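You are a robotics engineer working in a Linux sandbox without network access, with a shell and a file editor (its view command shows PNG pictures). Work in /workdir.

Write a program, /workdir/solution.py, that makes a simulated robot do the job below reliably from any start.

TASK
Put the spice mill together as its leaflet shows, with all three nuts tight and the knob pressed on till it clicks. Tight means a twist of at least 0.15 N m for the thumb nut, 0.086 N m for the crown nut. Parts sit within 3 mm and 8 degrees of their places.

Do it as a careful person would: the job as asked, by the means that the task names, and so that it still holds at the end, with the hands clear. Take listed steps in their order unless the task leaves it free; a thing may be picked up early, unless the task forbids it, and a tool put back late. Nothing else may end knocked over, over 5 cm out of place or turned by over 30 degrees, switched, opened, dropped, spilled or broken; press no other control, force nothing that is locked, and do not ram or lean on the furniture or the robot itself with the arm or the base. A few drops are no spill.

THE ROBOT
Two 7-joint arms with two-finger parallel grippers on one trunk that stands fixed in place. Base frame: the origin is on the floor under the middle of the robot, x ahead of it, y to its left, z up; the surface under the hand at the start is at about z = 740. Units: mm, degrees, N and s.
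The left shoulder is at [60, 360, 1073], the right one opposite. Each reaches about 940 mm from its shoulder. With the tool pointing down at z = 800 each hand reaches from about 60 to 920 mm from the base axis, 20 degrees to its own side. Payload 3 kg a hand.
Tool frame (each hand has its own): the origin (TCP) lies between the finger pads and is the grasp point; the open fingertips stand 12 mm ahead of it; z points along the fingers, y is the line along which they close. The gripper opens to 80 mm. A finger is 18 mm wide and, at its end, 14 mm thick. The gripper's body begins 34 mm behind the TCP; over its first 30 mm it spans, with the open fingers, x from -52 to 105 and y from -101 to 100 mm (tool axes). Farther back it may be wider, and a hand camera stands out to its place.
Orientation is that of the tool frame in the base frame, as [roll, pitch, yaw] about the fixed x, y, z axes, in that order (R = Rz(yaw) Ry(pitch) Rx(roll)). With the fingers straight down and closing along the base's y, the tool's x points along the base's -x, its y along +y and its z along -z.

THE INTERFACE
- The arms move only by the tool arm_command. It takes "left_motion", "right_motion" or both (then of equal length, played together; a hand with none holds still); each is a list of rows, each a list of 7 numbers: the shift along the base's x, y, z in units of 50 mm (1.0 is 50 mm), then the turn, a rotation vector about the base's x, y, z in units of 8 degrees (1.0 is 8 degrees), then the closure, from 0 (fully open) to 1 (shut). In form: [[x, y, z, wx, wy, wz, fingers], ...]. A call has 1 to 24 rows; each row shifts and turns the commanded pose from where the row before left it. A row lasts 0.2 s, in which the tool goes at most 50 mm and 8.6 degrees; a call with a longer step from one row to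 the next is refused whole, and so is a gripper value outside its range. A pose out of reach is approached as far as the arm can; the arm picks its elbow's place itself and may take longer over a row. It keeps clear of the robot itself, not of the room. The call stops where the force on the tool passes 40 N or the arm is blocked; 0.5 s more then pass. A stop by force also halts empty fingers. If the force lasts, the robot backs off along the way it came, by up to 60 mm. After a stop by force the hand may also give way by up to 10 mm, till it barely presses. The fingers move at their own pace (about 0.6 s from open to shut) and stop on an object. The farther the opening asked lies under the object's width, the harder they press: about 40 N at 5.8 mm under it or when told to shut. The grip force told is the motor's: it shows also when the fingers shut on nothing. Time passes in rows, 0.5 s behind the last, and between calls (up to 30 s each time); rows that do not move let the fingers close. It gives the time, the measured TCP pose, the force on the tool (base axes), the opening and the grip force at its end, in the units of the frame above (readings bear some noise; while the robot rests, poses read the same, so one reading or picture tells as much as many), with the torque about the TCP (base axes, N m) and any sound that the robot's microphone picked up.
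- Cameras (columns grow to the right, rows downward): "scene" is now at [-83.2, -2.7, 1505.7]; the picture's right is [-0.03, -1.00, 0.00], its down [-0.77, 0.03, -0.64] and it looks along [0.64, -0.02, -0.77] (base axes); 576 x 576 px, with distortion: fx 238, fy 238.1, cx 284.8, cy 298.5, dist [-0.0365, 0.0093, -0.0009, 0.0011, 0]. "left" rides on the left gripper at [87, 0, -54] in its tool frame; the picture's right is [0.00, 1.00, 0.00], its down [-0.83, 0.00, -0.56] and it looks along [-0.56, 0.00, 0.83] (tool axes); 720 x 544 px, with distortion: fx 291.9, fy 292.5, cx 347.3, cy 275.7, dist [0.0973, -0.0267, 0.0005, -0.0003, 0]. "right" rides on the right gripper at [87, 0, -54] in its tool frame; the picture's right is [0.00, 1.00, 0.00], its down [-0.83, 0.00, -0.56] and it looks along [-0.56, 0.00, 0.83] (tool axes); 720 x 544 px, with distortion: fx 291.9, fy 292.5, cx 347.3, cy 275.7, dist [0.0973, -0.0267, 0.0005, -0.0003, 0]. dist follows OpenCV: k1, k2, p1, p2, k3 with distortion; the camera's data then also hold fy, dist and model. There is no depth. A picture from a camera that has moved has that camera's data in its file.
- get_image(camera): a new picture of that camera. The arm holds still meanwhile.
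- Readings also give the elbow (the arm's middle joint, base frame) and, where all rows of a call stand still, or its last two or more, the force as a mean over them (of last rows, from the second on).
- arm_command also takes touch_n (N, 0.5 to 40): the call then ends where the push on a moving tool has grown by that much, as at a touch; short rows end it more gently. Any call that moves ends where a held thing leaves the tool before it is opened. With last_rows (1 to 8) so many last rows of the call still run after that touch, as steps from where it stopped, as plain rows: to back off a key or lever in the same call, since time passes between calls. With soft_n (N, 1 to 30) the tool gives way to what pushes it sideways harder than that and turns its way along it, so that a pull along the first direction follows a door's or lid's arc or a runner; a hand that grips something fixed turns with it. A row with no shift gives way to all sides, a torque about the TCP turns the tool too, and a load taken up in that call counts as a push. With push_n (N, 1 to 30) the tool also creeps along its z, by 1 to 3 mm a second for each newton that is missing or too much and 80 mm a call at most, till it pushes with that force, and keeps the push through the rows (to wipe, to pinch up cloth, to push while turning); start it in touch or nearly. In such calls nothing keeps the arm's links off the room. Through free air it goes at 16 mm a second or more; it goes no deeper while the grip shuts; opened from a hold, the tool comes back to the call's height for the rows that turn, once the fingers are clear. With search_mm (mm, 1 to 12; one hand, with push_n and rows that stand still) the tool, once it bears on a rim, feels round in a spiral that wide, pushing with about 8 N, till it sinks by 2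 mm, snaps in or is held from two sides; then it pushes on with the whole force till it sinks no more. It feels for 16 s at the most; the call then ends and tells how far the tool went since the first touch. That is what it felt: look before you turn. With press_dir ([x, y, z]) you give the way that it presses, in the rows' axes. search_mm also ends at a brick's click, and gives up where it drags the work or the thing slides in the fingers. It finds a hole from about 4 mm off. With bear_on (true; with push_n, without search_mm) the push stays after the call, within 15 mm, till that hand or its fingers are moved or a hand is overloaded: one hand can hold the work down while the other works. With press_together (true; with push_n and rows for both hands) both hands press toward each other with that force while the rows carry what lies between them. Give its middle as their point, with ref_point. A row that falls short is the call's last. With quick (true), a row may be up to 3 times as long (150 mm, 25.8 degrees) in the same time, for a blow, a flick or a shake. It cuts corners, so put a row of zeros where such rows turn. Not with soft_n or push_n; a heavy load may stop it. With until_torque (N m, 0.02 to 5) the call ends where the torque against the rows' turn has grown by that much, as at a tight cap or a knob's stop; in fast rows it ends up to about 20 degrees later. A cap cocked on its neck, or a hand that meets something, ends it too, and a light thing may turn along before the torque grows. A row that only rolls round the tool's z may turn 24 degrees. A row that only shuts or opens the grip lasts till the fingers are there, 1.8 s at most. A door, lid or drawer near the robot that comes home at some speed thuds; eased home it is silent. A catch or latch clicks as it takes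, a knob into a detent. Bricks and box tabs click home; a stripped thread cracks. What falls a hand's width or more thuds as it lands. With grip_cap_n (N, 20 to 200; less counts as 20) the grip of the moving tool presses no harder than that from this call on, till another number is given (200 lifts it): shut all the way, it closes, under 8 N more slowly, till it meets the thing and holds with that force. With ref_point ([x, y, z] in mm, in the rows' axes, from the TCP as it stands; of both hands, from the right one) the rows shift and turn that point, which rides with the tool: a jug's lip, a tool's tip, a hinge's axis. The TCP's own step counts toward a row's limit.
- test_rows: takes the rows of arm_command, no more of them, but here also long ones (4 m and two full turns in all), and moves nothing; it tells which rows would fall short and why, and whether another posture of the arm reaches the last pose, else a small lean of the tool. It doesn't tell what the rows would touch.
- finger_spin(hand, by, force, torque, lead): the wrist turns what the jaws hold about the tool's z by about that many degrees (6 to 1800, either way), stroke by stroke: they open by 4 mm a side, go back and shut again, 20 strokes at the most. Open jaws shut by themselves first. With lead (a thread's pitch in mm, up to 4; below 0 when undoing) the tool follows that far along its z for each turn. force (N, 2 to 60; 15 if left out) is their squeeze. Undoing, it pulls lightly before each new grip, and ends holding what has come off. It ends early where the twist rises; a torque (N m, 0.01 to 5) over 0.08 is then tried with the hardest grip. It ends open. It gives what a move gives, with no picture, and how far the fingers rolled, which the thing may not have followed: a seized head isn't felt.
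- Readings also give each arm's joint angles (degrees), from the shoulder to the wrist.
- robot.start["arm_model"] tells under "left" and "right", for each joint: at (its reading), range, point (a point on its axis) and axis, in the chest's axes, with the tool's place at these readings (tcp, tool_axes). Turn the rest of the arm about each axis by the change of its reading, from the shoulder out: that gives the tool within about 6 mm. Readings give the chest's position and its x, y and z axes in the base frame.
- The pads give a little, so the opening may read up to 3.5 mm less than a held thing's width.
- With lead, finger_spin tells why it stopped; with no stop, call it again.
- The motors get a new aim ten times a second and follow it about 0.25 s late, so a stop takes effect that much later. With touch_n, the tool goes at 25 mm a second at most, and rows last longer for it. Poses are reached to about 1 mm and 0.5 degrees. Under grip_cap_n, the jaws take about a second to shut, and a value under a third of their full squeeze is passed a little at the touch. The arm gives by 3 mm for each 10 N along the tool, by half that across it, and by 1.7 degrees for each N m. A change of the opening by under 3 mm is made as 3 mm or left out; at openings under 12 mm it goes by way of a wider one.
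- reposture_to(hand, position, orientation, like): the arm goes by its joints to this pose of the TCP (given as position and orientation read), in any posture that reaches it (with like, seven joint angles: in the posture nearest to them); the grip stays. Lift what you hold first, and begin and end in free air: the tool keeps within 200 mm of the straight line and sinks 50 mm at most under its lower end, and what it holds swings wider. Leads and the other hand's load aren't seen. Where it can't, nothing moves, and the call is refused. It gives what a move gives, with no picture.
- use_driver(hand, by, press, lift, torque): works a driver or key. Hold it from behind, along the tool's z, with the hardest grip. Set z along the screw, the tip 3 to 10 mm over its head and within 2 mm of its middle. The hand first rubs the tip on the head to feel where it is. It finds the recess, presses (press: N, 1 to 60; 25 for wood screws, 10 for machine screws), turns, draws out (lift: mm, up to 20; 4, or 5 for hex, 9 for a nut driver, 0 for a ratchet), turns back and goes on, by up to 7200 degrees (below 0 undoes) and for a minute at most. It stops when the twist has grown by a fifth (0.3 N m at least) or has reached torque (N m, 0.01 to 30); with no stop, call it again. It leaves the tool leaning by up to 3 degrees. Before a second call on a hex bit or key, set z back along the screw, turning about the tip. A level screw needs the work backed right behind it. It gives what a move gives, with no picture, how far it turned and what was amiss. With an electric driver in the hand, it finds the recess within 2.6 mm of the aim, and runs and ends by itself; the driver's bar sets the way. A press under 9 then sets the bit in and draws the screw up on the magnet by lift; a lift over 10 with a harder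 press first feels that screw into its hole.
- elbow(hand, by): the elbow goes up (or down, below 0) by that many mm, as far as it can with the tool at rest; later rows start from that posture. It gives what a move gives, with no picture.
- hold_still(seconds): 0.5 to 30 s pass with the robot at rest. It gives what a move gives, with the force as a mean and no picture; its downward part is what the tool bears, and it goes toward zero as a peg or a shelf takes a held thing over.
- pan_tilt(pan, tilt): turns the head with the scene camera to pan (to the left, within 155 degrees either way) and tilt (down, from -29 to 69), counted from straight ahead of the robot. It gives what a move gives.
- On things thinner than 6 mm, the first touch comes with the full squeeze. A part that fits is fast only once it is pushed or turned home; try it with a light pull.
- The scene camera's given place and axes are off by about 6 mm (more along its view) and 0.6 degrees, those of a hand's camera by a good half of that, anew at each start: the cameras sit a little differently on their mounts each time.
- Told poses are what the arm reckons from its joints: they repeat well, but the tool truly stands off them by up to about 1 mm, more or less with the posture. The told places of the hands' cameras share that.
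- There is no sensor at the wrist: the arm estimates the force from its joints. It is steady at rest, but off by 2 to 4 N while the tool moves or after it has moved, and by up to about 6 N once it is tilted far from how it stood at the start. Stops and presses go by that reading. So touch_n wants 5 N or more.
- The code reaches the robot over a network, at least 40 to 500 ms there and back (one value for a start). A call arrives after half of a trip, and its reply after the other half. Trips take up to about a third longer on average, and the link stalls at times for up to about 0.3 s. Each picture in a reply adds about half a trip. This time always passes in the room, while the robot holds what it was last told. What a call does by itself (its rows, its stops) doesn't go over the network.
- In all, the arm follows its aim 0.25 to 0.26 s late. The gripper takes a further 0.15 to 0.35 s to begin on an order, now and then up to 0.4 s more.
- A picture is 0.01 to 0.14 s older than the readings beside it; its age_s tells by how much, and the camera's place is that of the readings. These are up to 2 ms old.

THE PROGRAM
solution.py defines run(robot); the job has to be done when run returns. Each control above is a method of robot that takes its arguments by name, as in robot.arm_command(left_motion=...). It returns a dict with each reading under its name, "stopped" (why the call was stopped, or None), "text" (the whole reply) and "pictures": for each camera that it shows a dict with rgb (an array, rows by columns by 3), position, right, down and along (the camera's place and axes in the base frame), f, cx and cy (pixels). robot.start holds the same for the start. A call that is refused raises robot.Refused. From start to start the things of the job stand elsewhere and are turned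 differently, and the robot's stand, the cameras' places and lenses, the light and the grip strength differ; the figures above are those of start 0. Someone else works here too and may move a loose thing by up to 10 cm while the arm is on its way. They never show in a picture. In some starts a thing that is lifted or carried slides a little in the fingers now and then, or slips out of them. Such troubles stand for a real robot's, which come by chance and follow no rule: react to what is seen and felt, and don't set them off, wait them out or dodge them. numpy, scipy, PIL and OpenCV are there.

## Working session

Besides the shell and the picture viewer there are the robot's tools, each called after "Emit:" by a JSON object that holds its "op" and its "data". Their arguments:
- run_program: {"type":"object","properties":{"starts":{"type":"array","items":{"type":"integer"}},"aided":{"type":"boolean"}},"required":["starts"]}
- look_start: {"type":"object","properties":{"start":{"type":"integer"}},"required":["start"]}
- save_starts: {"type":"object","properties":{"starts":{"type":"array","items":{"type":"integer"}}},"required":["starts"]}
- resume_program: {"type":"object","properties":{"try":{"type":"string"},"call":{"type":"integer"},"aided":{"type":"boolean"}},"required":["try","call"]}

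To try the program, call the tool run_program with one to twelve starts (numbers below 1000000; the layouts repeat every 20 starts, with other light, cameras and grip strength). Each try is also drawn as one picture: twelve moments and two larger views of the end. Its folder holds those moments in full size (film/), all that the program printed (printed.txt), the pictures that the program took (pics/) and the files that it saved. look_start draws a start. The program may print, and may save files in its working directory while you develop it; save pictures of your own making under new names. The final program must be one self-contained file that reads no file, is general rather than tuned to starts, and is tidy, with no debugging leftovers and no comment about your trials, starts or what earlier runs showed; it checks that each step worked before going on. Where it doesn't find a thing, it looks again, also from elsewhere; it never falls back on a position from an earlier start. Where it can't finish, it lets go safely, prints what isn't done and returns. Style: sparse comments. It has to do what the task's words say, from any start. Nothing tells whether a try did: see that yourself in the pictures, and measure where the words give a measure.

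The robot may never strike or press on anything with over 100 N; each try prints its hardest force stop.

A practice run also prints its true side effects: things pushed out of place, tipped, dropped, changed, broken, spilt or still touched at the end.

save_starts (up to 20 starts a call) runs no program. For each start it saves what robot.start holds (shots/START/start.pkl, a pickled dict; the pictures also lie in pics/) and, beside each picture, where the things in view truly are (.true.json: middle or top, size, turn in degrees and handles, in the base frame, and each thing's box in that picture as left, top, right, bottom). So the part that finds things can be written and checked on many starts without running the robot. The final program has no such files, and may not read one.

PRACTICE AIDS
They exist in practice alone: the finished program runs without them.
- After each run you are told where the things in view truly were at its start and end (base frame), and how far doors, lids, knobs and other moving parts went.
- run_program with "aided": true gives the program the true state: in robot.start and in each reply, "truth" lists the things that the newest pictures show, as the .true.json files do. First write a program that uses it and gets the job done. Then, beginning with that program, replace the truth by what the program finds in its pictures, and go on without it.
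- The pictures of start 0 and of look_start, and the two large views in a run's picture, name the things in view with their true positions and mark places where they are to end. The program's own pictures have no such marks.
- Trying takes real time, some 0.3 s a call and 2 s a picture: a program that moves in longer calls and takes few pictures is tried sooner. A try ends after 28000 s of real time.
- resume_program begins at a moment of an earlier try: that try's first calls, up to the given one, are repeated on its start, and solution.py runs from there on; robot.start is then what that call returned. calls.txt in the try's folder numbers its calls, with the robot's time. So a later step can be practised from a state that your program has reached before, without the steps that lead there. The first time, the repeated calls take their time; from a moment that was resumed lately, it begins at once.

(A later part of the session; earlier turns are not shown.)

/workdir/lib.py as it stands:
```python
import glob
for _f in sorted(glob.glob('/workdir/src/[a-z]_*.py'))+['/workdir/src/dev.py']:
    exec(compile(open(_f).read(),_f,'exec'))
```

```bash
cd /workdir && cat src/dev.py src/exlib.py; for f in 5 6 8 11 12 13 14; do echo "#### ex$f"; cat src/ex$f.py; done; echo; cat src/ex_base.py | head -50
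```

```text
# ---------------- dev tail
import pickle, time, os
np.set_printoptions(precision=2, suppress=True, linewidth=200)
NAMES = {'spice mill box': 'box', 'mill drawer': 'drawer', 'mill spindle': 'spindle', 'cone burr': 'cone', 'ring burr': 'ring', 'brass spacer': 'spacer', 'mill hopper': 'hopper', 'nylon washer': 'washer', 'copper collar': 'collar', 'mill crank': 'crank', 'thumb nut': 'thumb nut', 'crown nut': 'crown nut', 'crank knob': 'knob', 'spindle block': 'block'}
def true_pose(t):
    n = NAMES[t['name']]; x, y, z = t['centre']; a = t['yaw']
    if n == 'drawer': return standing(x, y, a) @ shift(0, -35.5, 0)
    if n == 'crank': return standing(x, y, a) @ shift(-36, 0, 0)
    if n == 'hopper': return standing(x, y, a - 45)
    if n == 'spindle': return standing(x, y, a, 6)
    if n == 'knob' and t['tilt'] > 45: return standing(x, y, a, 13) @ turn(y=-90) @ shift(z=-17)
    return standing(x, y, a)
def truths(things):
    return [(NAMES[t['name']], true_pose(t)) for t in things if t['name'] in NAMES]
def overlay(view, shape, pose, size=300, text=''):
    e = view.edges(shape, pose); allp = view.pixels(apply(pose, shape.skin))
    uv = view.pixels(apply(pose, e[:, :3])) if len(e) else np.zeros((0, 2))
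    mid = (allp.min(0) + allp.max(0)) / 2; half = min(max((allp.max(0) - allp.min(0)).max() / 2 + 14, 30), 330); s = size / 2 / half
    M = np.array([[-s, 0, size / 2 + s * mid[0]], [0, -s, size / 2 + s * mid[1]]])
    a = cv2.warpAffine(np.ascontiguousarray(view.picture['rgb'][..., ::-1]), M, (size, size), flags=cv2.INTER_CUBIC)
    a = np.clip((a / 255.) ** .8 * 255, 0, 255).astype(np.uint8)
    for u in uv @ M[:, :2].T + M[:, 2]: cv2.circle(a, (int(round(u[0])), int(round(u[1]))), 1, (255, 255, 0), -1)
    cv2.putText(a, text, (3, 14), 0, .45, (0, 255, 255), 1)
    return a
def sheet(ims, cols=5):
    ims = list(ims)
    while len(ims) % cols: ims.append(ims[0] * 0)
    return np.vstack([np.hstack(ims[i:i + cols]) for i in range(0, len(ims), cols)])
def fmt(p): return f'[{p[0,3]:.2f} {p[1,3]:.2f} {p[2,3]-TABLE:.2f} yaw {yaw_of(p):.2f} tilt {tilt_of(p):.2f}]'
def state(arm, tag=''):
    print(f'  {tag} t={arm.reading["time_s"]} {arm.side} p={spot(arm.pose)-[0,0,TABLE]} err={spot(arm.pose)-spot(arm.aim)} rot={rotation_between(arm.aim,arm.pose)} F={arm.force} T={arm.torque} w={arm.width} gf={arm.reading[arm.side+"_grip_force"]} stop={arm.stopped}', extra(arm.reading))
def extra(r):
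    return [l for l in r['text'].split('\n') if not l.startswith(('left_', 'right_', 'time_s', 'chest', 'head pan')) and 'joints allow' not in l and l != r['stopped']]
IMS = []
def show(view, shape, pose, text=''):
    IMS.append(overlay(view, shape, pose, size=250, text=f'{len(IMS)} {text}')); n = (len(IMS) - 1) // 35
    cv2.imwrite(f'sheet{n or ""}.png', sheet(IMS[35 * n:], 7))
def note(self, tag, thing, views, pose, support, was=None):
    was = thing.pose if was is None else was
    print(f'{len(IMS)} {tag} {thing.name} {fmt(pose)} d={spot(pose) - spot(was)} r={rotation_between(was, pose)} s={support:.2f}')
    show(views[-1], thing.shape, pose, f'{tag} {thing.name} {support:.2f}')
Bench.note = note
Bench.trace = lambda self, arm, tag: state(arm, tag)
class Counter:
    def __init__(self, robot, n=0): self.robot, self.n, self.start, self.Refused = robot, n, robot.start, robot.Refused
    def __getattr__(self, k):
        f = getattr(self.robot, k)
        def g(**a):
            self.n += 1; return f(**a)
        return g
def dump(t): return (t.name, t.pose, t.seat)
def save(b, name):
    d = dict(n=b.robot.n, things=[dump(t) for t in b.things], arms=[(a.mount, a.opening, a.aim, a.parked, b.things.index(a.load) if a.load else None, a.hold, a.sight) for a in b.arms])
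    pickle.dump(d, open(name + '.pkl', 'wb')); print('CHECKPOINT', name, 'call', b.robot.n, 't', max(a.reading['time_s'] for a in b.arms))
def load(robot, path):
    d = pickle.load(open('/workdir/runs/' + path + '.pkl', 'rb')); b = Assembly(Counter(robot, d['n']))
    for n, p, s in d['things']: t = Thing(n, p); t.seat = s; b.things.append(t)
    for a, (m, o, aim, parked, l, h, s) in zip(b.arms, d['arms']):
        a.mount, a.opening, a.parked, a.hold, a.sight = m, o, parked, h, s; a.load = None if l is None else b.things[l]
        if aim is not None: a.aim = aim
    return b
#### ex5
def run(robot):
    L, R, T = setup(robot, '/workdir/runs/007_start1/c1.pkl')
    a = R; box = T['box']
    g = box @ tool_at([0, 0, 83], 90 - 45)
    a.grip(12); over(a, shift(z=25) @ g); a.settle(shift(z=25) @ g)
    a.move(g, touch_n=8); state(a, 'down'); a.grip(80); state(a, 'spread')
    grip = inverse(a.pose) @ box
    for k in range(3):
        a.slide([-20, 5, 0], step=7); state(a, 'drag')
    inhand(a, 'box', grip, (3, 3, 3, 5, 5, 5))
    for k in range(4):
        a.play([a.aim @ turn(z=-5 * i) for i in range(1, 5)]); state(a, 'turn')
    inhand(a, 'box', grip, (3, 3, 3, 5, 5, 5))
    goal = a.pose @ grip
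    a.grip(12); state(a, 'free'); a.slide([0, 0, 60])
    print(fmt(goal))
    box = look2(a, 'box', goal, 20, 170)
#### ex6
def run(robot):
    L, R, T = setup(robot, '/workdir/runs/007_start1/c1.pkl')
    a = R
    d = look2(a, 'drawer', T['drawer'], -20, 110, at=(0, 35, 0))
    grip = pick(a, 'drawer', d, tool_at([0, 15, 27], 90), 78)
    grip = inhand(a, 'drawer', grip, pivot=(0, 15, 27))
    box = T['box']
    pre = lambda y, z: box @ shift(0, y, z) @ inverse(grip)
    over(a, pre(-69 - 100 - 22, 90))
    v = a.view(); v.hiders.append((SHAPES['drawer'], a.pose @ grip)); show(v, 'box', box); print(fmt(refine([v], SHAPES['box'], box, (20, 20, .01, .01, .01, 20))[0]))
    grip = inhand(a, 'drawer', grip, pivot=(0, 15, 27))
    a.move(pre(-69 - 100 - 22, 10.5), step=20); a.settle(pre(-69 - 100 - 22, 10.5)); state(a, 'before')
    a.move(pre(-69 - 100 - 4, 10.5), step=10); a.settle(pre(-69 - 100 - 4, 10.5)); state(a, 'mouth')
    a.move(pre(-69 - 48, 10.5), touch_n=7); state(a, 'in')
    a.move(pre(-69 - 48, 8.5), touch_n=7); state(a, 'set')
    a.grip(78); a.slide([0, 0, 30]); 
    push = lambda y, z=30: box @ tool_at([0, y, z], 90)
    a.move(push(-69 - 48 - 29 - 9 - 10, 65), opening=0); a.move(push(-69 - 48 - 29 - 9 - 10, 36)); state(a, 'behind')
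    a.move(push(-69 - 29 - 9 - 3, 36), touch_n=8); state(a, 'pushed')
    a.move(push(-69 - 29 - 9 + 1, 36), touch_n=8); state(a, 'pushed')
    a.move(push(-69 - 29 - 9 - 25, 36), push(-69 - 29 - 9 - 90, 130), opening=60)
    v = a.view(); v.hiders.append((SHAPES['box'], box)); show(v, 'drawer', box @ shift(0, -69, 8))
    park(R); T['drawer'] = box @ shift(0, -69, 8)
    a = L
    b = look2(a, 'block', T['block'], -10, 150, hiders=[(SHAPES['spindle'], T['spindle'])])
    s = look2(a, 'spindle', b @ shift(z=6), -10, 130, hiders=[(SHAPES['block'], b)], zs=.01)
    grip = pick(a, 'spindle', s, tool_at([0, 0, 75], 90), 30, 40)
    grip = inhand(a, 'spindle', grip, pivot=(0, 0, 75))
    box = lookbox(a, box, 0, 190, [])
    grip = inhand(a, 'spindle', grip, pivot=(0, 0, 75))
    pre = lambda z: box @ shift(0, 0, z) @ inverse(grip)
    a.move(pre(67), step=20); a.settle(pre(67)); state(a, 'above')
    v = a.view(); show(v, 'spindle', a.pose @ grip); show(v, 'box', box)
    T['box'] = box; T['grip'] = grip; save(L, R, T, 'c2')
    a.move(pre(48), touch_n=7); state(a, 'in')
    a.grip(30); a.slide([0, 0, 50]); 
    s = look2(a, 'spindle', box @ shift(z=48), 0, 175, hiders=[(SHAPES['box'], box)], zs=1)
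    save(L, R, T, 'c3')
#### ex8
def run(robot):
    b = load(robot, '017_start1/spun'); t0 = time.time()
    b.stack('washer', 120.5); save(b, 'washer'); print(time.time() - t0)
    b.stack('collar', 125.5); save(b, 'collar'); print(time.time() - t0)
    arm = b.arms[1]; sp = b.named('spindle')[0]
    views = list(b.two_looks(arm, tool_at(spot(b.box.pose) + 160 * UP, 10), (10,), (10,)))
    b.find_box(views); b.hide(views, sp); sq = Thing('square', sp.pose)
    for y in range(-42, 46, 6): print(y, [round(sweep([v], sq.shape, sp.pose, 1.5, .5, (y,))[1], 2) for v in views])
    pose, sc = sweep(views, sq.shape, sp.pose, 1.5, .5, range(-45, 45, 3)); pose, s = refine(views, sq.shape, pose, (1, 1, .5, .01, .01, 5), reaches=(2, 1.5, 1.5))
    for v in views: b.note('square', sq, [v], pose, s)
    yaw = wrap(yaw_of(pose) - yaw_of(b.box.pose), 90); print('yaw', yaw)
    b.stack('crank', 133.5, yaw=yaw); save(b, 'crank'); print(time.time() - t0)
    nut = b.named('crown nut')[0]; crank = b.named('crank')[0]
    seat = shift(z=141.5)
    arm, seat = b.present(nut, seat, TIP - 141.5)
    arm.slide([0, 0, -14], touch_n=6); state(arm, 'touch %.1f' % b.left_to_go(arm, seat))
    save(b, 'crown'); print(time.time() - t0)
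#### ex11
def run(robot):
    b = load(robot, '020_start1/found'); t0 = time.time()
    left, right = b.arms; nut = right.load; box = b.box.pose
    b.let_go(right); nut.seat = shift(z=145.5); nut.pose = box @ nut.seat
    right.slide([0, 0, 30])
    fork = box @ tool_at([78, 0, 138], 180, 65)
    before = fork @ shift(z=-45)
    right.opening = 66
    route = b.route(right, before); poses = []; s = right.aim
    for g in route + [fork]: poses += right.way(s, g); s = g
    b.travel(right, before, 66); state(right, 'before'); print(right.reading['right_joint angles'], right.reading['right_elbow'])
    right.move(fork, touch_n=10); right.settle(fork); right.grip(20.5); state(right, 'fork')
    show(right.view(), SHAPES['crank'], box @ shift(z=133))
    arm = left; arc = 45; z = 145.5
    tool = lambda z, yaw: box @ tool_at([0, 0, z + 12 + 3], yaw)
    b.travel(arm, raised(tool(z, 0), 40), 36, alone=False); state(arm, 'over')
    show(arm.view(), nut.shape, nut.pose)
    arm.move(tool(z, 0), touch_n=10); arm.settle(tool(z, 0)); state(arm, 'down')
    save(b, 'fork')
    yaw = lambda: wrap(bearing(arm.pose[:3, 1]) - 90 - yaw_of(box))
    def regrip(**o):
        first = raised(arm.aim, tool(z, 0)[2, 3] - arm.aim[2, 3]); y = yaw()
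        poses = [arm.aim, first] + [rolled(first, (arc - y) * s) for s in np.arange(1, 5) / 4]; poses.append(poses[-1])
        rows = arm.rows(arm.aim, poses)
        for r in rows[:-1]: r[6] = 1 - 31 / 80
        rows[-1][6] = 1
        arm.call('arm_command', left_motion=rows, **o); arm.aim = poses[-1]; arm.opening = 0
    for k in range(34):
        regrip(grip_cap_n=20); t1 = arm.torque; e0 = spot(arm.pose) - spot(tool(z, 0)); x0 = extra(arm.reading)
        arm.play([rolled(arm.aim, -2 * arc * s) for s in np.arange(1, 6) / 5], until_torque=0.2)
        z = max(z - 0.8 * (arc - yaw()) / 360, 141)
        print(k, arm.reading['time_s'], 'yaw', round(yaw(), 1), 'z', round(z, 1), e0, spot(arm.pose) - spot(tool(z, 0)), spot(arm.aim) - spot(tool(z, 0)), arm.force, t1[2], arm.torque[2], arm.width, 'RF', arm.reading['right_contact_force'], (arm.stopped or '')[:60], x0[1:], extra(arm.reading)[1:])
        if k == 14: save(b, 'near')
        if arm.stopped and z < 143: break
    for cap in (20, 200):
        regrip(grip_cap_n=cap); state(arm, 'regrip')
        for i in range(8):
            arm.play([rolled(arm.aim, -3)]); print('   ', round(yaw(), 1), arm.torque[2], arm.width, arm.reading['right_contact_force'], extra(arm.reading)[1:])
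    arm.grip(34); show(arm.view(), nut.shape, box @ shift(z=141)); arm.slide([0, 0, 80])
    right.grip(40); right.move(before); 
    save(b, 'spun')
#### ex12
def run(robot):
    b = load(robot, '021_start1/near'); t0 = time.time()
    left, right = b.arms; nut = b.named('crown nut')[0]; box = b.box.pose
    fork = box @ tool_at([78, 0, 138], 180, 65)
    before = fork @ shift(z=-45)
    arm = left; arc = 45; z = 142.7
    tool = lambda z, yaw: box @ tool_at([0, 0, z + 12 + 3], yaw)
    yaw = lambda: wrap(bearing(arm.pose[:3, 1]) - 90 - yaw_of(box))
    def regrip(**o):
        first = raised(arm.aim, tool(z, 0)[2, 3] - arm.aim[2, 3]); y = yaw()
        poses = [arm.aim, first] + [rolled(first, (arc - y) * s) for s in np.arange(1, 5) / 4]; poses.append(poses[-1])
        rows = arm.rows(arm.aim, poses)
        for r in rows[:-1]: r[6] = 1 - 31 / 80
        rows[-1][6] = 1
        arm.call('arm_command', left_motion=rows, **o); arm.aim = poses[-1]; arm.opening = 0
    n = 0
    for k in range(24):
        regrip(grip_cap_n=20); t1 = arm.torque; e0 = spot(arm.pose) - spot(tool(z, 0)); x0 = extra(arm.reading); f0 = arm.reading['right_contact_force']
        arm.play([rolled(arm.aim, -2 * arc * s) for s in np.arange(1, 6) / 5], until_torque=0.28)
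        z = max(z - 0.8 * (arc - yaw()) / 360, 141.3)
        print(k, 'yaw', round(yaw(), 1), 'z', round(z, 1), arm.force, t1[2], arm.torque[2], arm.width, 'RF', f0, arm.reading['right_contact_force'], arm.reading['right_position'], (arm.stopped or '')[:60], x0[1:], extra(arm.reading)[1:])
        n = n + 1 if arm.stopped else 0
        if n == 3: break
    for cap in (20, 200):
        regrip(grip_cap_n=cap); state(arm, 'regrip')
        for i in range(10):
            arm.play([rolled(arm.aim, -3)]); print('   ', round(yaw(), 1), arm.torque[2], arm.width, arm.reading['right_contact_force'], arm.reading['right_position'], extra(arm.reading)[1:])
    arm.grip(34); show(arm.view(), nut.shape, box @ shift(z=141)); arm.slide([0, 0, 80])
    right.grip(40); right.move(before); show(right.view(), nut.shape, box @ shift(z=141))
    crank = b.named('crank')[0]; crank.seat = shift(z=133.5); nut.seat = shift(z=141.5); b.set_box(box)
    save(b, 'spun')
    knob = b.named('knob')[0]
    seat = shift(72, 0, 141.5)
    arm, seat = b.present(knob, seat, 14); save(b, 'knob')
    arm.slide([0, 0, -17], touch_n=6); state(arm, 'touch %.1f' % b.left_to_go(arm, seat)); show(arm.view(), knob.shape, arm.pose @ arm.hold)
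    arm.play([arm.aim] * 3, push_n=6, search_mm=3); state(arm, 'search %.1f' % b.left_to_go(arm, seat))
    save(b, 'knob2')
    for f in (12, 20, 30):
        arm.play([arm.aim] * 10, push_n=f); state(arm, 'push %.1f' % b.left_to_go(arm, seat)); show(arm.view(), knob.shape, arm.pose @ arm.hold)
    b.let_go(arm); show(arm.view(), knob.shape, box @ seat)
#### ex13
def run(robot):
    b = load(robot, '022_start1/knob'); t0 = time.time()
    arm = b.arms[0]; knob = arm.load; crank = b.named('crank')[0]
    arm.slide([0, 0, 25])
    tool = b.box.pose @ tool_at([72, 0, 141.5 + 29], 0)
    print(arm.wrist_angle(tool), arm.wrist_angle(rolled(tool, 180)))
    views = list(b.two_looks(arm, tool, (50,), (30,)))
    b.find_box(views); b.hide(views, crank)
    pose, sc = sweep(views, crank.shape, crank.pose, 1, 1, np.arange(-20, 20, 1.0))
    pose, s = refine(views, crank.shape, pose, (1, 1, 1, .01, .01, 5))
    for v in views: b.note('crank', crank, [v], pose, s)
    crank.seat = inverse(b.box.pose) @ pose; crank.pose = pose
    pin = apply(pose, (72, 0, 8)); print('pin', pin)
    up = turn(z=yaw_of(arm.pose @ arm.hold)); seatw = frame(pin) @ up
    seat = inverse(b.box.pose) @ seatw
    start = raised(seatw, 16) @ inverse(arm.hold); print(lean_of(start))
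    arm.move(start, step=15); arm.settle(start)
    v = arm.view(); b.hide([v], crank); show(v, crank.shape, crank.pose); show(v, knob.shape, arm.pose @ arm.hold)
    save(b, 'over')
    arm.slide([0, 0, -17], touch_n=6); state(arm, 'touch %.1f' % b.left_to_go(arm, seat)); show(arm.view(), knob.shape, arm.pose @ arm.hold)
    if b.left_to_go(arm, seat) > 10:
        arm.play([arm.aim] * 3, push_n=6, search_mm=3); state(arm, 'search %.1f' % b.left_to_go(arm, seat))
    if b.left_to_go(arm, seat) > 10: return
    for f in (10, 16, 22, 28):
        arm.play([arm.aim] * 6, push_n=f); state(arm, 'push %.1f' % b.left_to_go(arm, seat)); show(arm.view(), knob.shape, arm.pose @ arm.hold)
    save(b, 'pressed')
    arm.slide([0, 0, 3], touch_n=6); state(arm, 'pull %.1f' % b.left_to_go(arm, seat))
    b.let_go(arm); show(arm.view(), knob.shape, seatw)
#### ex14
def run(robot):
    b = Assembly(Counter(robot)); out = dict(truth=robot.start['truth'], survey=[], calib=[], scene=robot.start['pictures']['scene'])
    box = [true_pose(t) for t in robot.start['truth'] if t['name'] == 'spice mill box'][0]
    b.things.append(Thing('box', box))
    def shot(arm, key):
        r = robot.get_image(camera=arm.side); out[key].append((arm.side, r['pictures'][arm.side], arm.pose)); out['truth'] = out['truth'] + r['truth']
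    for arm in b.arms:
        s = arm.sign
        for x, y, pitch in ((520, 330, -24), (720, 330, -12), (720, 90, -12), (520, 90, -24)):
            b.travel(arm, tool_at([x, s * y, TABLE + 260], 0, pitch)); shot(arm, 'survey')
        az = bearing(spot(box) - arm.shoulder)
        for back, side, z, yaw, pitch in ((110, 90, 170, 0, 0), (60, -90, 200, 0, -25), (20, 0, 180, 60, 0), (20, 0, 180, -60, 0)):
            p = spot(box) - back * heading(az) + side * heading(az + 90) + z * UP
            g = next(g for g in (tool_at(p - k * heading(az), az + yaw, pitch) for k in range(0, 200, 20)) if arm.reaches(g))
            b.travel(arm, g); shot(arm, 'calib')
    pickle.dump(out, open('survey.pkl', 'wb')); print(b.arms[1].reading['time_s'])

import numpy as np, cv2, time, pickle
from scipy.spatial.transform import Rotation as Rot

def rpy(o): return Rot.from_euler('xyz', o, degrees=True).as_matrix()
def rz(a): return Rot.from_euler('z', a, degrees=True).as_matrix()
def ry(a): return Rot.from_euler('y', a, degrees=True).as_matrix()
def rx(a): return Rot.from_euler('x', a, degrees=True).as_matrix()
DOWN=np.diag([-1.,1,-1])
def down(yaw=0,pitch=0): return rz(yaw)@ry(-pitch)@DOWN
CAM=np.array([87,0,-54.]); ALONG=np.array([-.5619,0,.8272])
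class B:
    def __init__(s,robot):
        s.r=robot; s.last=robot.start; s.g={'left':0.,'right':0.}; s.n=0
    def pose(s,h): return np.array(s.last[h+'_position']),rpy(s.last[h+'_orientation'])
    def cmd(s,h,rows,**k):
        s.last=s.r.arm_command(**{h+'_motion':[[float(x) for x in r] for r in rows]},**k); return s.last
    def go(s,h,p=None,R=None,g=None,step=45,ang=8,**k):
        p0,R0=s.pose(h)
        p=p0 if p is None else np.array(p,float); R=R0 if R is None else R
        if g is not None: s.g[h]=g
        d=p-p0; w=Rot.from_matrix(R@R0.T).as_rotvec(degrees=True)
        n=int(max(1,np.ceil(np.linalg.norm(d)/step),np.ceil(np.linalg.norm(w)/ang)))
        row=list(d/n/50)+list(w/n/8)+[s.g[h]]
        while n>0:
            m=min(n,24); o=s.cmd(h,[row]*m,**k); n-=m
            if o['stopped']: break
        p1,R1=s.pose(h)
        print('go',h,np.round(p,1),'err',np.round(p1-p,1),np.round(Rot.from_matrix(R1@R.T).as_rotvec(degrees=True),1),'F',o[h+'_contact_force'],'w',o[h+'_grip_width'],o['stopped'],'t',o['time_s'],list(o.get('pictures',{})))
        return o
    def look(s,h,target,dist,R,name):
        c=np.array(target,float)-R@ALONG*dist
        s.go(h,c-R@CAM,R)
        return s.pic(h,name)
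    def pic(s,h,name):
        o=s.r.get_image(camera=h); p=o['pictures'][h]
        pickle.dump(dict(p,truth=o.get('truth'),tcp=s.pose(h) if h!='scene' else None),open(name+'.pkl','wb'))
        cv2.imwrite(name+'.png',p['rgb'][...,::-1])
        return p
```

```bash
cd /workdir && cat sv.py sv3.py layouts.py t2.py; ls runs | tail -40
```

```text
from lib import *
import glob
def data(s):
    d = pickle.load(open(sorted(glob.glob(f'runs/*_start{s}/survey.pkl'))[-1], 'rb'))
    seen = {}
    for t in d['truth']: seen[(t['name'], tuple(t.get('centre', t.get('top', []))))] = t
    d['truth'] = list(seen.values()); return d
def ortho(v, z=0, step=1.5):
    xs = np.arange(1050, 230, -step); ys = np.arange(600, -600, -step)
    g = np.stack([*np.meshgrid(xs, ys, indexing='ij'), np.full((len(xs), len(ys)), TABLE + z)], -1)
    px = v.pixels(g); return cv2.remap(v.picture['rgb'], px.astype(np.float32), None, cv2.INTER_LINEAR)
if __name__ == '__main__':
    d = data(24); ims = []
    for side, p, tool in d['survey']: ims.append(p['rgb'][::-1, ::-1, ::-1])
    cv2.imwrite('pics/sv.png', sheet(ims[:2] + ims[4:6], 2))
from sv import *
import sys
res={}; ims=[]
for s in map(int,sys.argv[2:]):
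    d=data(s); T=truths(d['truth']); t0=time.time()
    mounts,pose=pickle.load(open(f'pics/mount{s}.pkl','rb'))
    views=[View(p,mounts[side],tool) for side,p,tool in d['survey']]
    for v in views: v.hiders=[(SHAPES['box'],pose)]
    ch=Chart(views); t0=time.time(); te=Terrain(ch,[Thing(n,p) for n,p in T]); 
    im=cv2.applyColorMap(np.clip(te.heights*2,0,255).astype(np.uint8),cv2.COLORMAP_JET)
    for n,p in T: cv2.polylines(im,[cv2.convexHull(((apply(p,SHAPES[n].skin)[:,1::-1]-ch.low[::-1])/4).astype(np.int32))],True,(255,255,255),1)
    ims.append(cv2.resize(im[::-1,::-1],None,fx=1.4,fy=1.4))
    lf=[t['centre'] for t in d['truth'] if t['name']=='spice mill leaflet'][0]; r=np.argwhere(te.heights[:,:]>40)
    print(s,'leaflet true',lf[0]-97,lf[1]-210,lf[1]+210,'found',(r[:,0].min()*4+260-20,r[:,1].min()*4-600,r[:,1].max()*4-600) if len(r) else None,round(time.time()-t0,1))
    for n in ('drawer','knob'):
        sh=SHAPES[n]; rest=inverse(standing(0,0))@lying(n,0,0,0) if n=='knob' else np.eye(4)
        m=ch.search(n,rest,8); good=[]; bad=[(0,'')]
        for sc,p in m:
            c=apply(p,(sh.low+sh.high)/2); dd,nn,q=min(((norm((apply(q,(SHAPES[k].low+SHAPES[k].high)/2)-c)[:2]),k,q) for k,q in T if k!='spindle'),key=lambda a:a[0])
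            if nn==n and dd<8: good.append(sc)
            elif not (nn in (n,'block','drawer') and dd<55): bad.append((sc,nn[:4] if dd<40 else '-'))
        good=min((sorted(good)[::-1]+[0,0])[:1+(n=='thumb nut')])
        res.setdefault(n,[]).append(f'{good*100:.0f}/{max(bad)[0]*100:.0f}{max(bad)[1]}')
for n,r in res.items(): print(n.ljust(10),' '.join(x.ljust(9) for x in r))
cv2.imwrite(f'pics/te{sys.argv[1]}.png',sheet(ims,4))
from lib import *
import json
def layout(s):
    seen={}
    for c in ('scene','left','right'):
        for t in json.load(open(f'shots/{s}/pics/000_{c}.true.json'))['things']:
            seen[(t['name'],tuple(t.get('centre',t.get('top',[]))))]=t
    return list(seen.values())
if __name__=='__main__':
    ims=[]
    for s in range(20):
        im=np.full((330,440,3),255,np.uint8); k=.44
        px=lambda p:(int(220-p[1]*k),int(330-(p[0]-280)*k))
        for t in layout(s):
            if t['name'] in NAMES:
                n=NAMES[t['name']]; p=true_pose(t); sk=apply(p,SHAPES[n].skin)
                h=cv2.convexHull(np.array([px(q) for q in sk]))
                cv2.polylines(im,[h],True,(0,0,0),1); c=px(spot(p))
                if n=='box': cv2.line(im,c,px(apply(p,(0,-208,0))),(0,0,255),2); [cv2.circle(im,px(apply(p,(*q,0))),3,(255,0,0),-1) for q in STUDS]
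                elif n!='spindle': cv2.putText(im,n[:4],(c[0]+5,c[1]),0,.35,(0,120,0),1)
            elif 'centre' in t:
                p=standing(*t['centre'][:2],t['yaw']); a,b=np.array(t['size'][:2])/2
                cv2.polylines(im,[np.array([px(apply(p,(i*a,j*b,0))) for i,j in((1,1),(1,-1),(-1,-1),(-1,1))])],True,(200,100,200),1)
        for sh in SHOULDERS.values(): cv2.circle(im,px(sh),int(797*k),(200,200,200),1)
        cv2.putText(im,str(s),(5,20),0,.6,(0,0,255),2); cv2.rectangle(im,(0,0),(439,329),(0,0,0),1); ims.append(im)
    cv2.imwrite('pics/lay.png',sheet(ims,4))
    for n,p in truths(layout(1)): print(n,fmt(p))
from lib import *
exec(open('src/exlib.py').read())
class R:
    start=pickle.load(open('shots/1/start.pkl','rb')); Refused=Exception
b=load(R,'018_start1/collar')
def fake_pick(t,g):
    tool=t.pose@inverse(g.hold); print('pick',g.arm.side,spot(tool),'lean',round(lean_of(tool)),'wa',round(g.arm.wrist_angle(tool)),g.opening); g.arm.load=t; g.arm.hold=g.hold; return g.arm
def fake_put(arm,p):
    tool=p@inverse(arm.hold); print('put',fmt(p),spot(tool),'lean',round(lean_of(tool)),'wa',round(arm.wrist_angle(tool)),tool[:3,2],b.clearance(arm,tool,40)); arm.load.pose=p; arm.load=None
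b.pick=fake_pick; b.put_down=fake_put
for n,seat in (('crank',shift(z=133.5)@turn(z=14)),('knob',shift(72,0,142))):
    t0=time.time(); t=b.named(n)[0]
    a=b.fetch(t,lambda g:b.seatings(g.arm,g.hold,t,seat,g.span+10)); a.load=None; print(time.time()-t0)
002_start1
003_start1
004_start1
005_start1
006_start1
007_start1
008_start1
009_start1
010_start1
011_start1
012_start1
013_start1
014_start1
015_start1
016_start1
017_start1
018_start1
019_start1
020_start1
021_start1
022_start1
023_start1
024_start22
024_start23
024_start25
025_start20
025_start21
025_start22
025_start24
025_start26
025_start27
025_start28
025_start29
025_start30
025_start31
025_start32
025_start33
```

View /workdir/pics/lay.png

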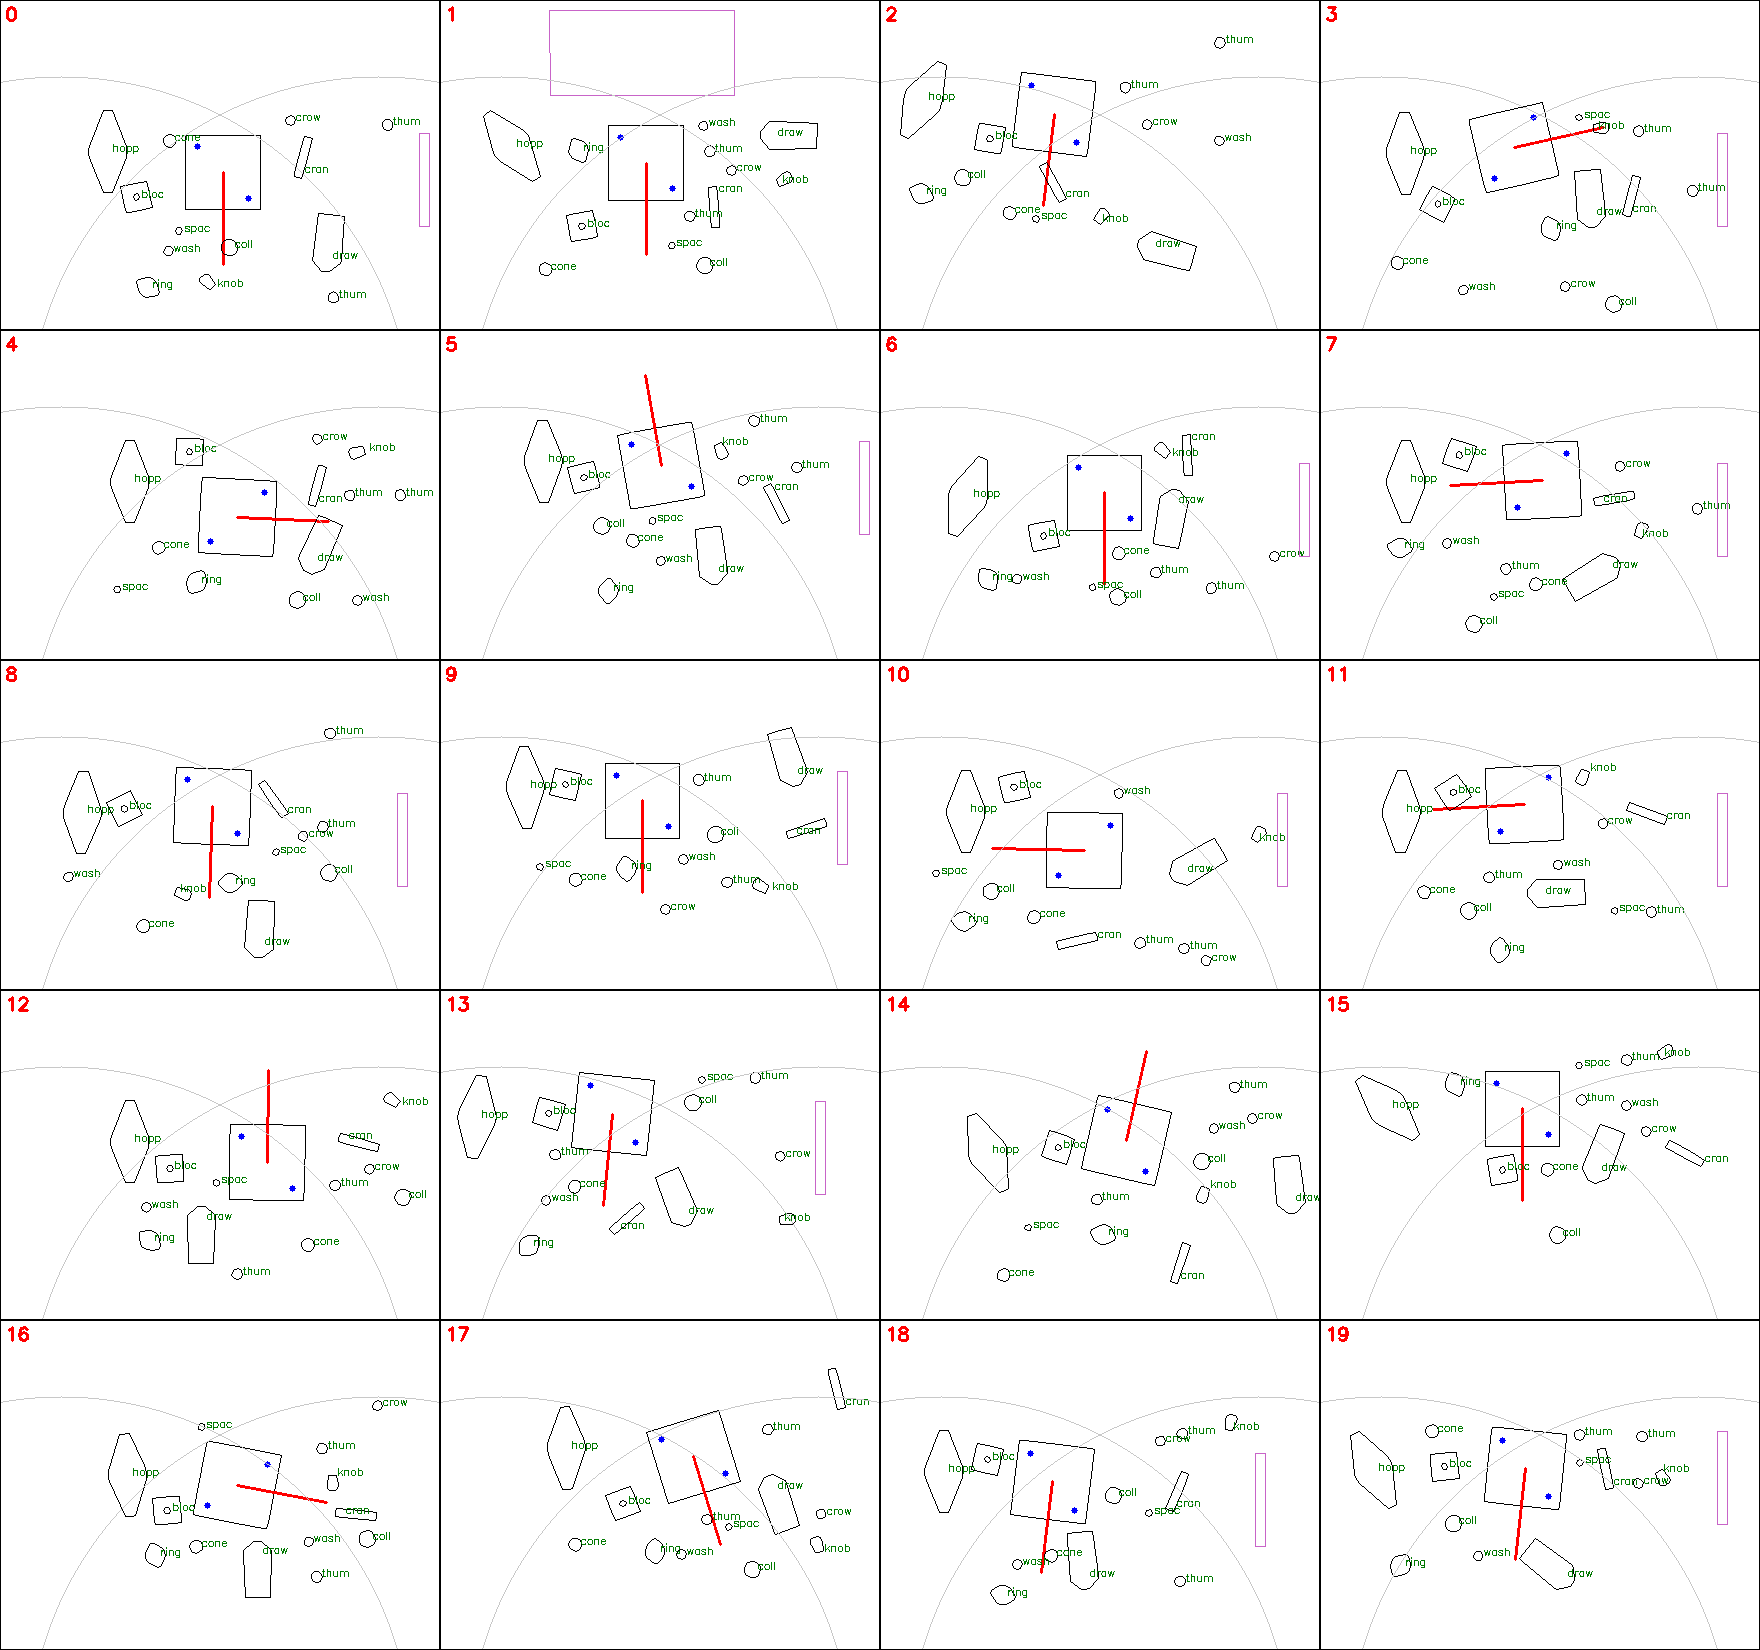

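```bash
cd /workdir && for f in sv2.py sv4.py sv5.py; do echo "### $f"; cat $f; done; tail -42 runs/017_start1/solution.py; ls runs/025_start20; nproc; free -g
```

```text
### sv2.py
from sv import *
STEP=2.0
xs=np.arange(260,1060,STEP); ys=np.arange(-600,600,STEP)
G=np.stack([*np.meshgrid(xs,ys,indexing='ij'),np.full((len(xs),len(ys)),TABLE)],-1)
def handmask(v):
    m=np.zeros(v.size[::-1],np.uint8); shape,tool=v.hand[0]
    for s in shape.solids[:6]:
        cv2.fillConvexPoly(m,cv2.convexHull(v.pixels(apply(tool,s.skin(30))).astype(np.int32)),1)
    return cv2.dilate(m,np.ones((25,25)))
ims=[]
for s in (22,24,27,30,32,33):
    d=data(s); best=np.full(G.shape[:2],9.); mos=np.zeros(G.shape); cnt=np.zeros(G.shape[:2])
    for side,p,tool in d['survey']:
        v=View(p,tool=tool); px=v.pixels(G); m=handmask(v)
        ok=v.within(px)&(cv2.remap(m,px.astype(np.float32),None,cv2.INTER_NEAREST)==0)&(px[...,1]<525)
        c=cv2.remap(v.image,px.astype(np.float32),None,cv2.INTER_LINEAR)
        core=ok&(abs(G[...,0]-550)<200)&(abs(G[...,1])<280); ref=np.median(c[core],0); c=c-ref
        a=(c[...,0]-c[...,2]); b=c[...,1]-(c[...,0]+c[...,2])/2; l=c.mean(-1)
        dev=np.sqrt((a/.25)**2+(b/.05)**2+(l/.35)**2); dev=cv2.dilate(dev,np.ones((2,2))); dev[~ok]=9
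        upd=dev<best; best[upd]=dev[upd]; mos[upd]=c[upd]; cnt+=ok
    im=np.clip(np.exp(mos+np.log([175,135,95]))-25,0,255).astype(np.uint8)[::-1,::-1,::-1]
    ims+= [im, cv2.applyColorMap(np.clip(best*100,0,255).astype(np.uint8),cv2.COLORMAP_JET)[::-1,::-1]]
cv2.imwrite('pics/sv.png',sheet([ims[i] for i in (0,2,4,1,3,5,6,8,10,7,9,11)],3))
### sv4.py
from sv import *
import sys
def faces(shape, pose):
    low, high = apply(pose, shape.skin).min(0), apply(pose, shape.skin).max(0)
    g = np.stack(np.meshgrid(*[np.arange(a, b, 1.5) for a, b in zip(low, high)], indexing='ij'), -1)[:, :, ::-1].reshape(-1, len(np.arange(low[2], high[2], 1.5)), 3)
    inside = shape.distance(apply(inverse(pose), g)) < -1.2
    p = g[np.arange(len(g)), inside.argmax(1)][inside.any(1)]
    return p[::max(1, len(p) // 150)]
def tint(c): return np.stack([c[...,0]-c[...,2], c[...,1]-(c[...,0]+c[...,2])/2, c.mean(-1)],-1)
out=[]
for s in range(20,34):
    d=data(s); T=truths(d['truth']); t0=time.time()
    views=[View(p,tool=tool) for side,p,tool in d['survey']]
    ch=Chart(views); m=ch.search(SHAPES['box'],np.eye(4),180,3); box=[p for n,p in T if n=='box'][0]
    print(s,'box',[(round(float(sc),2),round(apart(p,box)),round(wrap(yaw_of(p)-yaw_of(box),180))) for sc,p in m],end=' ')
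    mounts={}
    for side in ('left','right'):
        cv=[View(p,tool=tool) for sd,p,tool in d['calib'] if sd==side]
        pose,sup=refine(cv,SHAPES['box'],m[0][1],(20,20,.7,.01,.01,20),mount=True,reaches=(14,10,7,5,3,2,1.5,1.5))
        mounts[side]=inverse(cv[0].told)@cv[0].pose; print('  ',side,round(sup,2),(spot(pose)-spot(box)).round(1),spot(mounts[side]).round(1),end='')
    print()
    pickle.dump((mounts,pose),open(f'pics/mount{s}.pkl','wb'))
    views=[View(p,mounts[side],tool) for side,p,tool in d['survey']]
    for v in views: v.hiders=[(SHAPES['box'],pose)]
    ch=Chart(views)
    refs=[np.median(im[w>0.15],0) for v,im,w in Chart(views,(350,-350),(800,290)).layers(0)]
    for n in ('drawer','block','cone','ring','spacer','hopper','thumb nut','washer','collar','crank','crown nut','knob'):
        sh=SHAPES[n]; rest,per=(inverse(standing(0,0))@lying(n,0,0,0),360) if n=='knob' else (np.eye(4),sh.period)
        F=apply(inverse(rest),faces(sh,rest))
        m=ch.search(sh,rest,per,10)+[(-1,q) for k,q in T if k==n]
        for rank,(sc,p) in enumerate(m):
            c=apply(p,(sh.low+sh.high)/2); dd,nn,q=min(((norm((apply(q,(SHAPES[k].low+SHAPES[k].high)/2)-c)[:2]),k,q) for k,q in T if k!='spindle'),key=lambda a:a[0])
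            order=np.argsort([norm(spot(v.pose)-c) for v in views])
            vs=[i for i in order if views[i].sees(c[None]+[[0,0,10]]).all()][:3]
            if not vs: continue
            p2,sup=refine([views[i] for i in vs],sh,p,(3,3,.01,.01,.01,5 if per else .01),reaches=(3,1.5,1.5))
            cols=np.array([np.median(tint(views[i].sample(views[i].pixels(apply(p2,F)))-refs[i]),0) for i in vs])
            out.append((s,n,rank,float(sc),sup,np.median(cols,0),nn if dd<15 else '-',c,wrap(yaw_of(p2@inverse(rest))-yaw_of(q@inverse(rest)),per or 1)))
pickle.dump(out,open('pics/cands.pkl','wb'))
### sv5.py
from lib import *
out=pickle.load(open('pics/cands.pkl','rb'))
for n in dict.fromkeys(o[1] for o in out):
    tr=[o for o in out if o[1]==n and o[3]<0]; ok=[o for o in out if o[1]==n and o[3]>0 and o[6]==n]
    C=np.array([o[5] for o in tr])
    print(n,len(tr),'found',len(ok),'ranks',[o[2] for o in ok],'yawerr',max(abs(o[8]) for o in ok).__round__())
    print('    score',min(o[3] for o in ok).__round__(2),'sup',np.percentile([o[4] for o in tr],(0,50)),'col med',np.median(C,0),'min',C.min(0),'max',C.max(0))
        return g
def dump(t): return (t.name, t.pose, t.seat)
def save(b, name):
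    d = dict(n=b.robot.n, things=[dump(t) for t in b.things], arms=[(a.mount, a.opening, a.aim, a.parked, b.things.index(a.load) if a.load else None, a.hold, a.sight) for a in b.arms])
    pickle.dump(d, open(name + '.pkl', 'wb')); print('CHECKPOINT', name, 'call', b.robot.n, 't', max(a.reading['time_s'] for a in b.arms))
def load(robot, path):
    d = pickle.load(open('/workdir/runs/' + path + '.pkl', 'rb')); b = Assembly(Counter(robot, d['n']))
    for n, p, s in d['things']: t = Thing(n, p); t.seat = s; b.things.append(t)
    for a, (m, o, aim, parked, l, h, s) in zip(b.arms, d['arms']):
        a.mount, a.opening, a.parked, a.hold, a.sight = m, o, parked, h, s; a.load = None if l is None else b.things[l]
        if aim is not None: a.aim = aim
    return b
def run(robot):
    b = load(robot, '014_start1/nut')
    arm = b.arms[1]; nut = arm.load
    axis = spot(arm.pose); mid = yaw_of(b.box.pose) + 135
    def tool(z, yaw): return tool_at([axis[0], axis[1], b.box.pose[2, 3] + z + 12 + 7], mid + yaw)
    def yaw(): return wrap(bearing(arm.pose[:3, 1]) - 90 - mid)
    z = 88.0
    def regrip(**o):
        y = yaw(); first = frame(0.4 * (spot(tool(z, 0)) - spot(arm.pose))) @ arm.aim
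        poses = [first, first] + [rolled(first, (50 - y) * s) for s in np.arange(1, 6) / 5]; poses.append(poses[-1])
        rows = arm.rows(arm.aim, poses)
        for r in rows[:-1]: r[6] = 1 - 30 / 80
        rows[-1][6] = 1
        arm.call('arm_command', right_motion=rows, **o); arm.aim = poses[-1]; arm.opening = 0
    arm.grip(30); arm.move(tool(z, 50)); arm.settle(tool(z, 50))
    for k in range(30):
        regrip(grip_cap_n=20); t0 = arm.torque; e0 = spot(arm.pose) - spot(tool(z, 0))
        arm.play([rolled(raised(arm.aim, -.28 * s), -100 * s) for s in np.arange(1, 7) / 6], until_torque=0.2)
        z -= (50 - yaw()) / 360
        print(k, 'yaw', round(yaw(), 1), 'z', round(z, 1), e0, spot(arm.pose) - spot(tool(z, 0)), spot(arm.aim) - spot(tool(z, 0)), arm.force, t0[2], arm.torque[2], arm.width, arm.reading['right_grip_force'], (arm.stopped or '')[:60], extra(arm.reading))
        if k == 19: save(b, 'near')
        if arm.stopped and z < 82.5: break
    for cap in (20, 200, 200):
        regrip(grip_cap_n=cap); state(arm, 'regrip')
        for i in range(5):
            arm.play([rolled(arm.aim, -3)]); print('   ', round(yaw(), 1), arm.torque[2], arm.width, extra(arm.reading))
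    arm.grip(32); v = [arm.view()]; nut.pose = b.box.pose @ shift(*STUDS[0], 81.4)
    p, s = refine(v, nut.shape, nut.pose, (.3, .3, 5, .01, .01, .01), reaches=(8, 5, 3, 2, 1.5)); b.note('nut', nut, v, p, s)
    nut.seat = shift(*STUDS[0], 81.4); arm.load = None; arm.slide([0, 0, 80])
    save(b, 'spun')
calls.txt
film
film.png
pics
printed.txt
solution.py
survey.pkl
2
               total        used        free      shared  buff/cache   available
Mem:               3           0           3           0           0           3
Swap:              0           0           0
```

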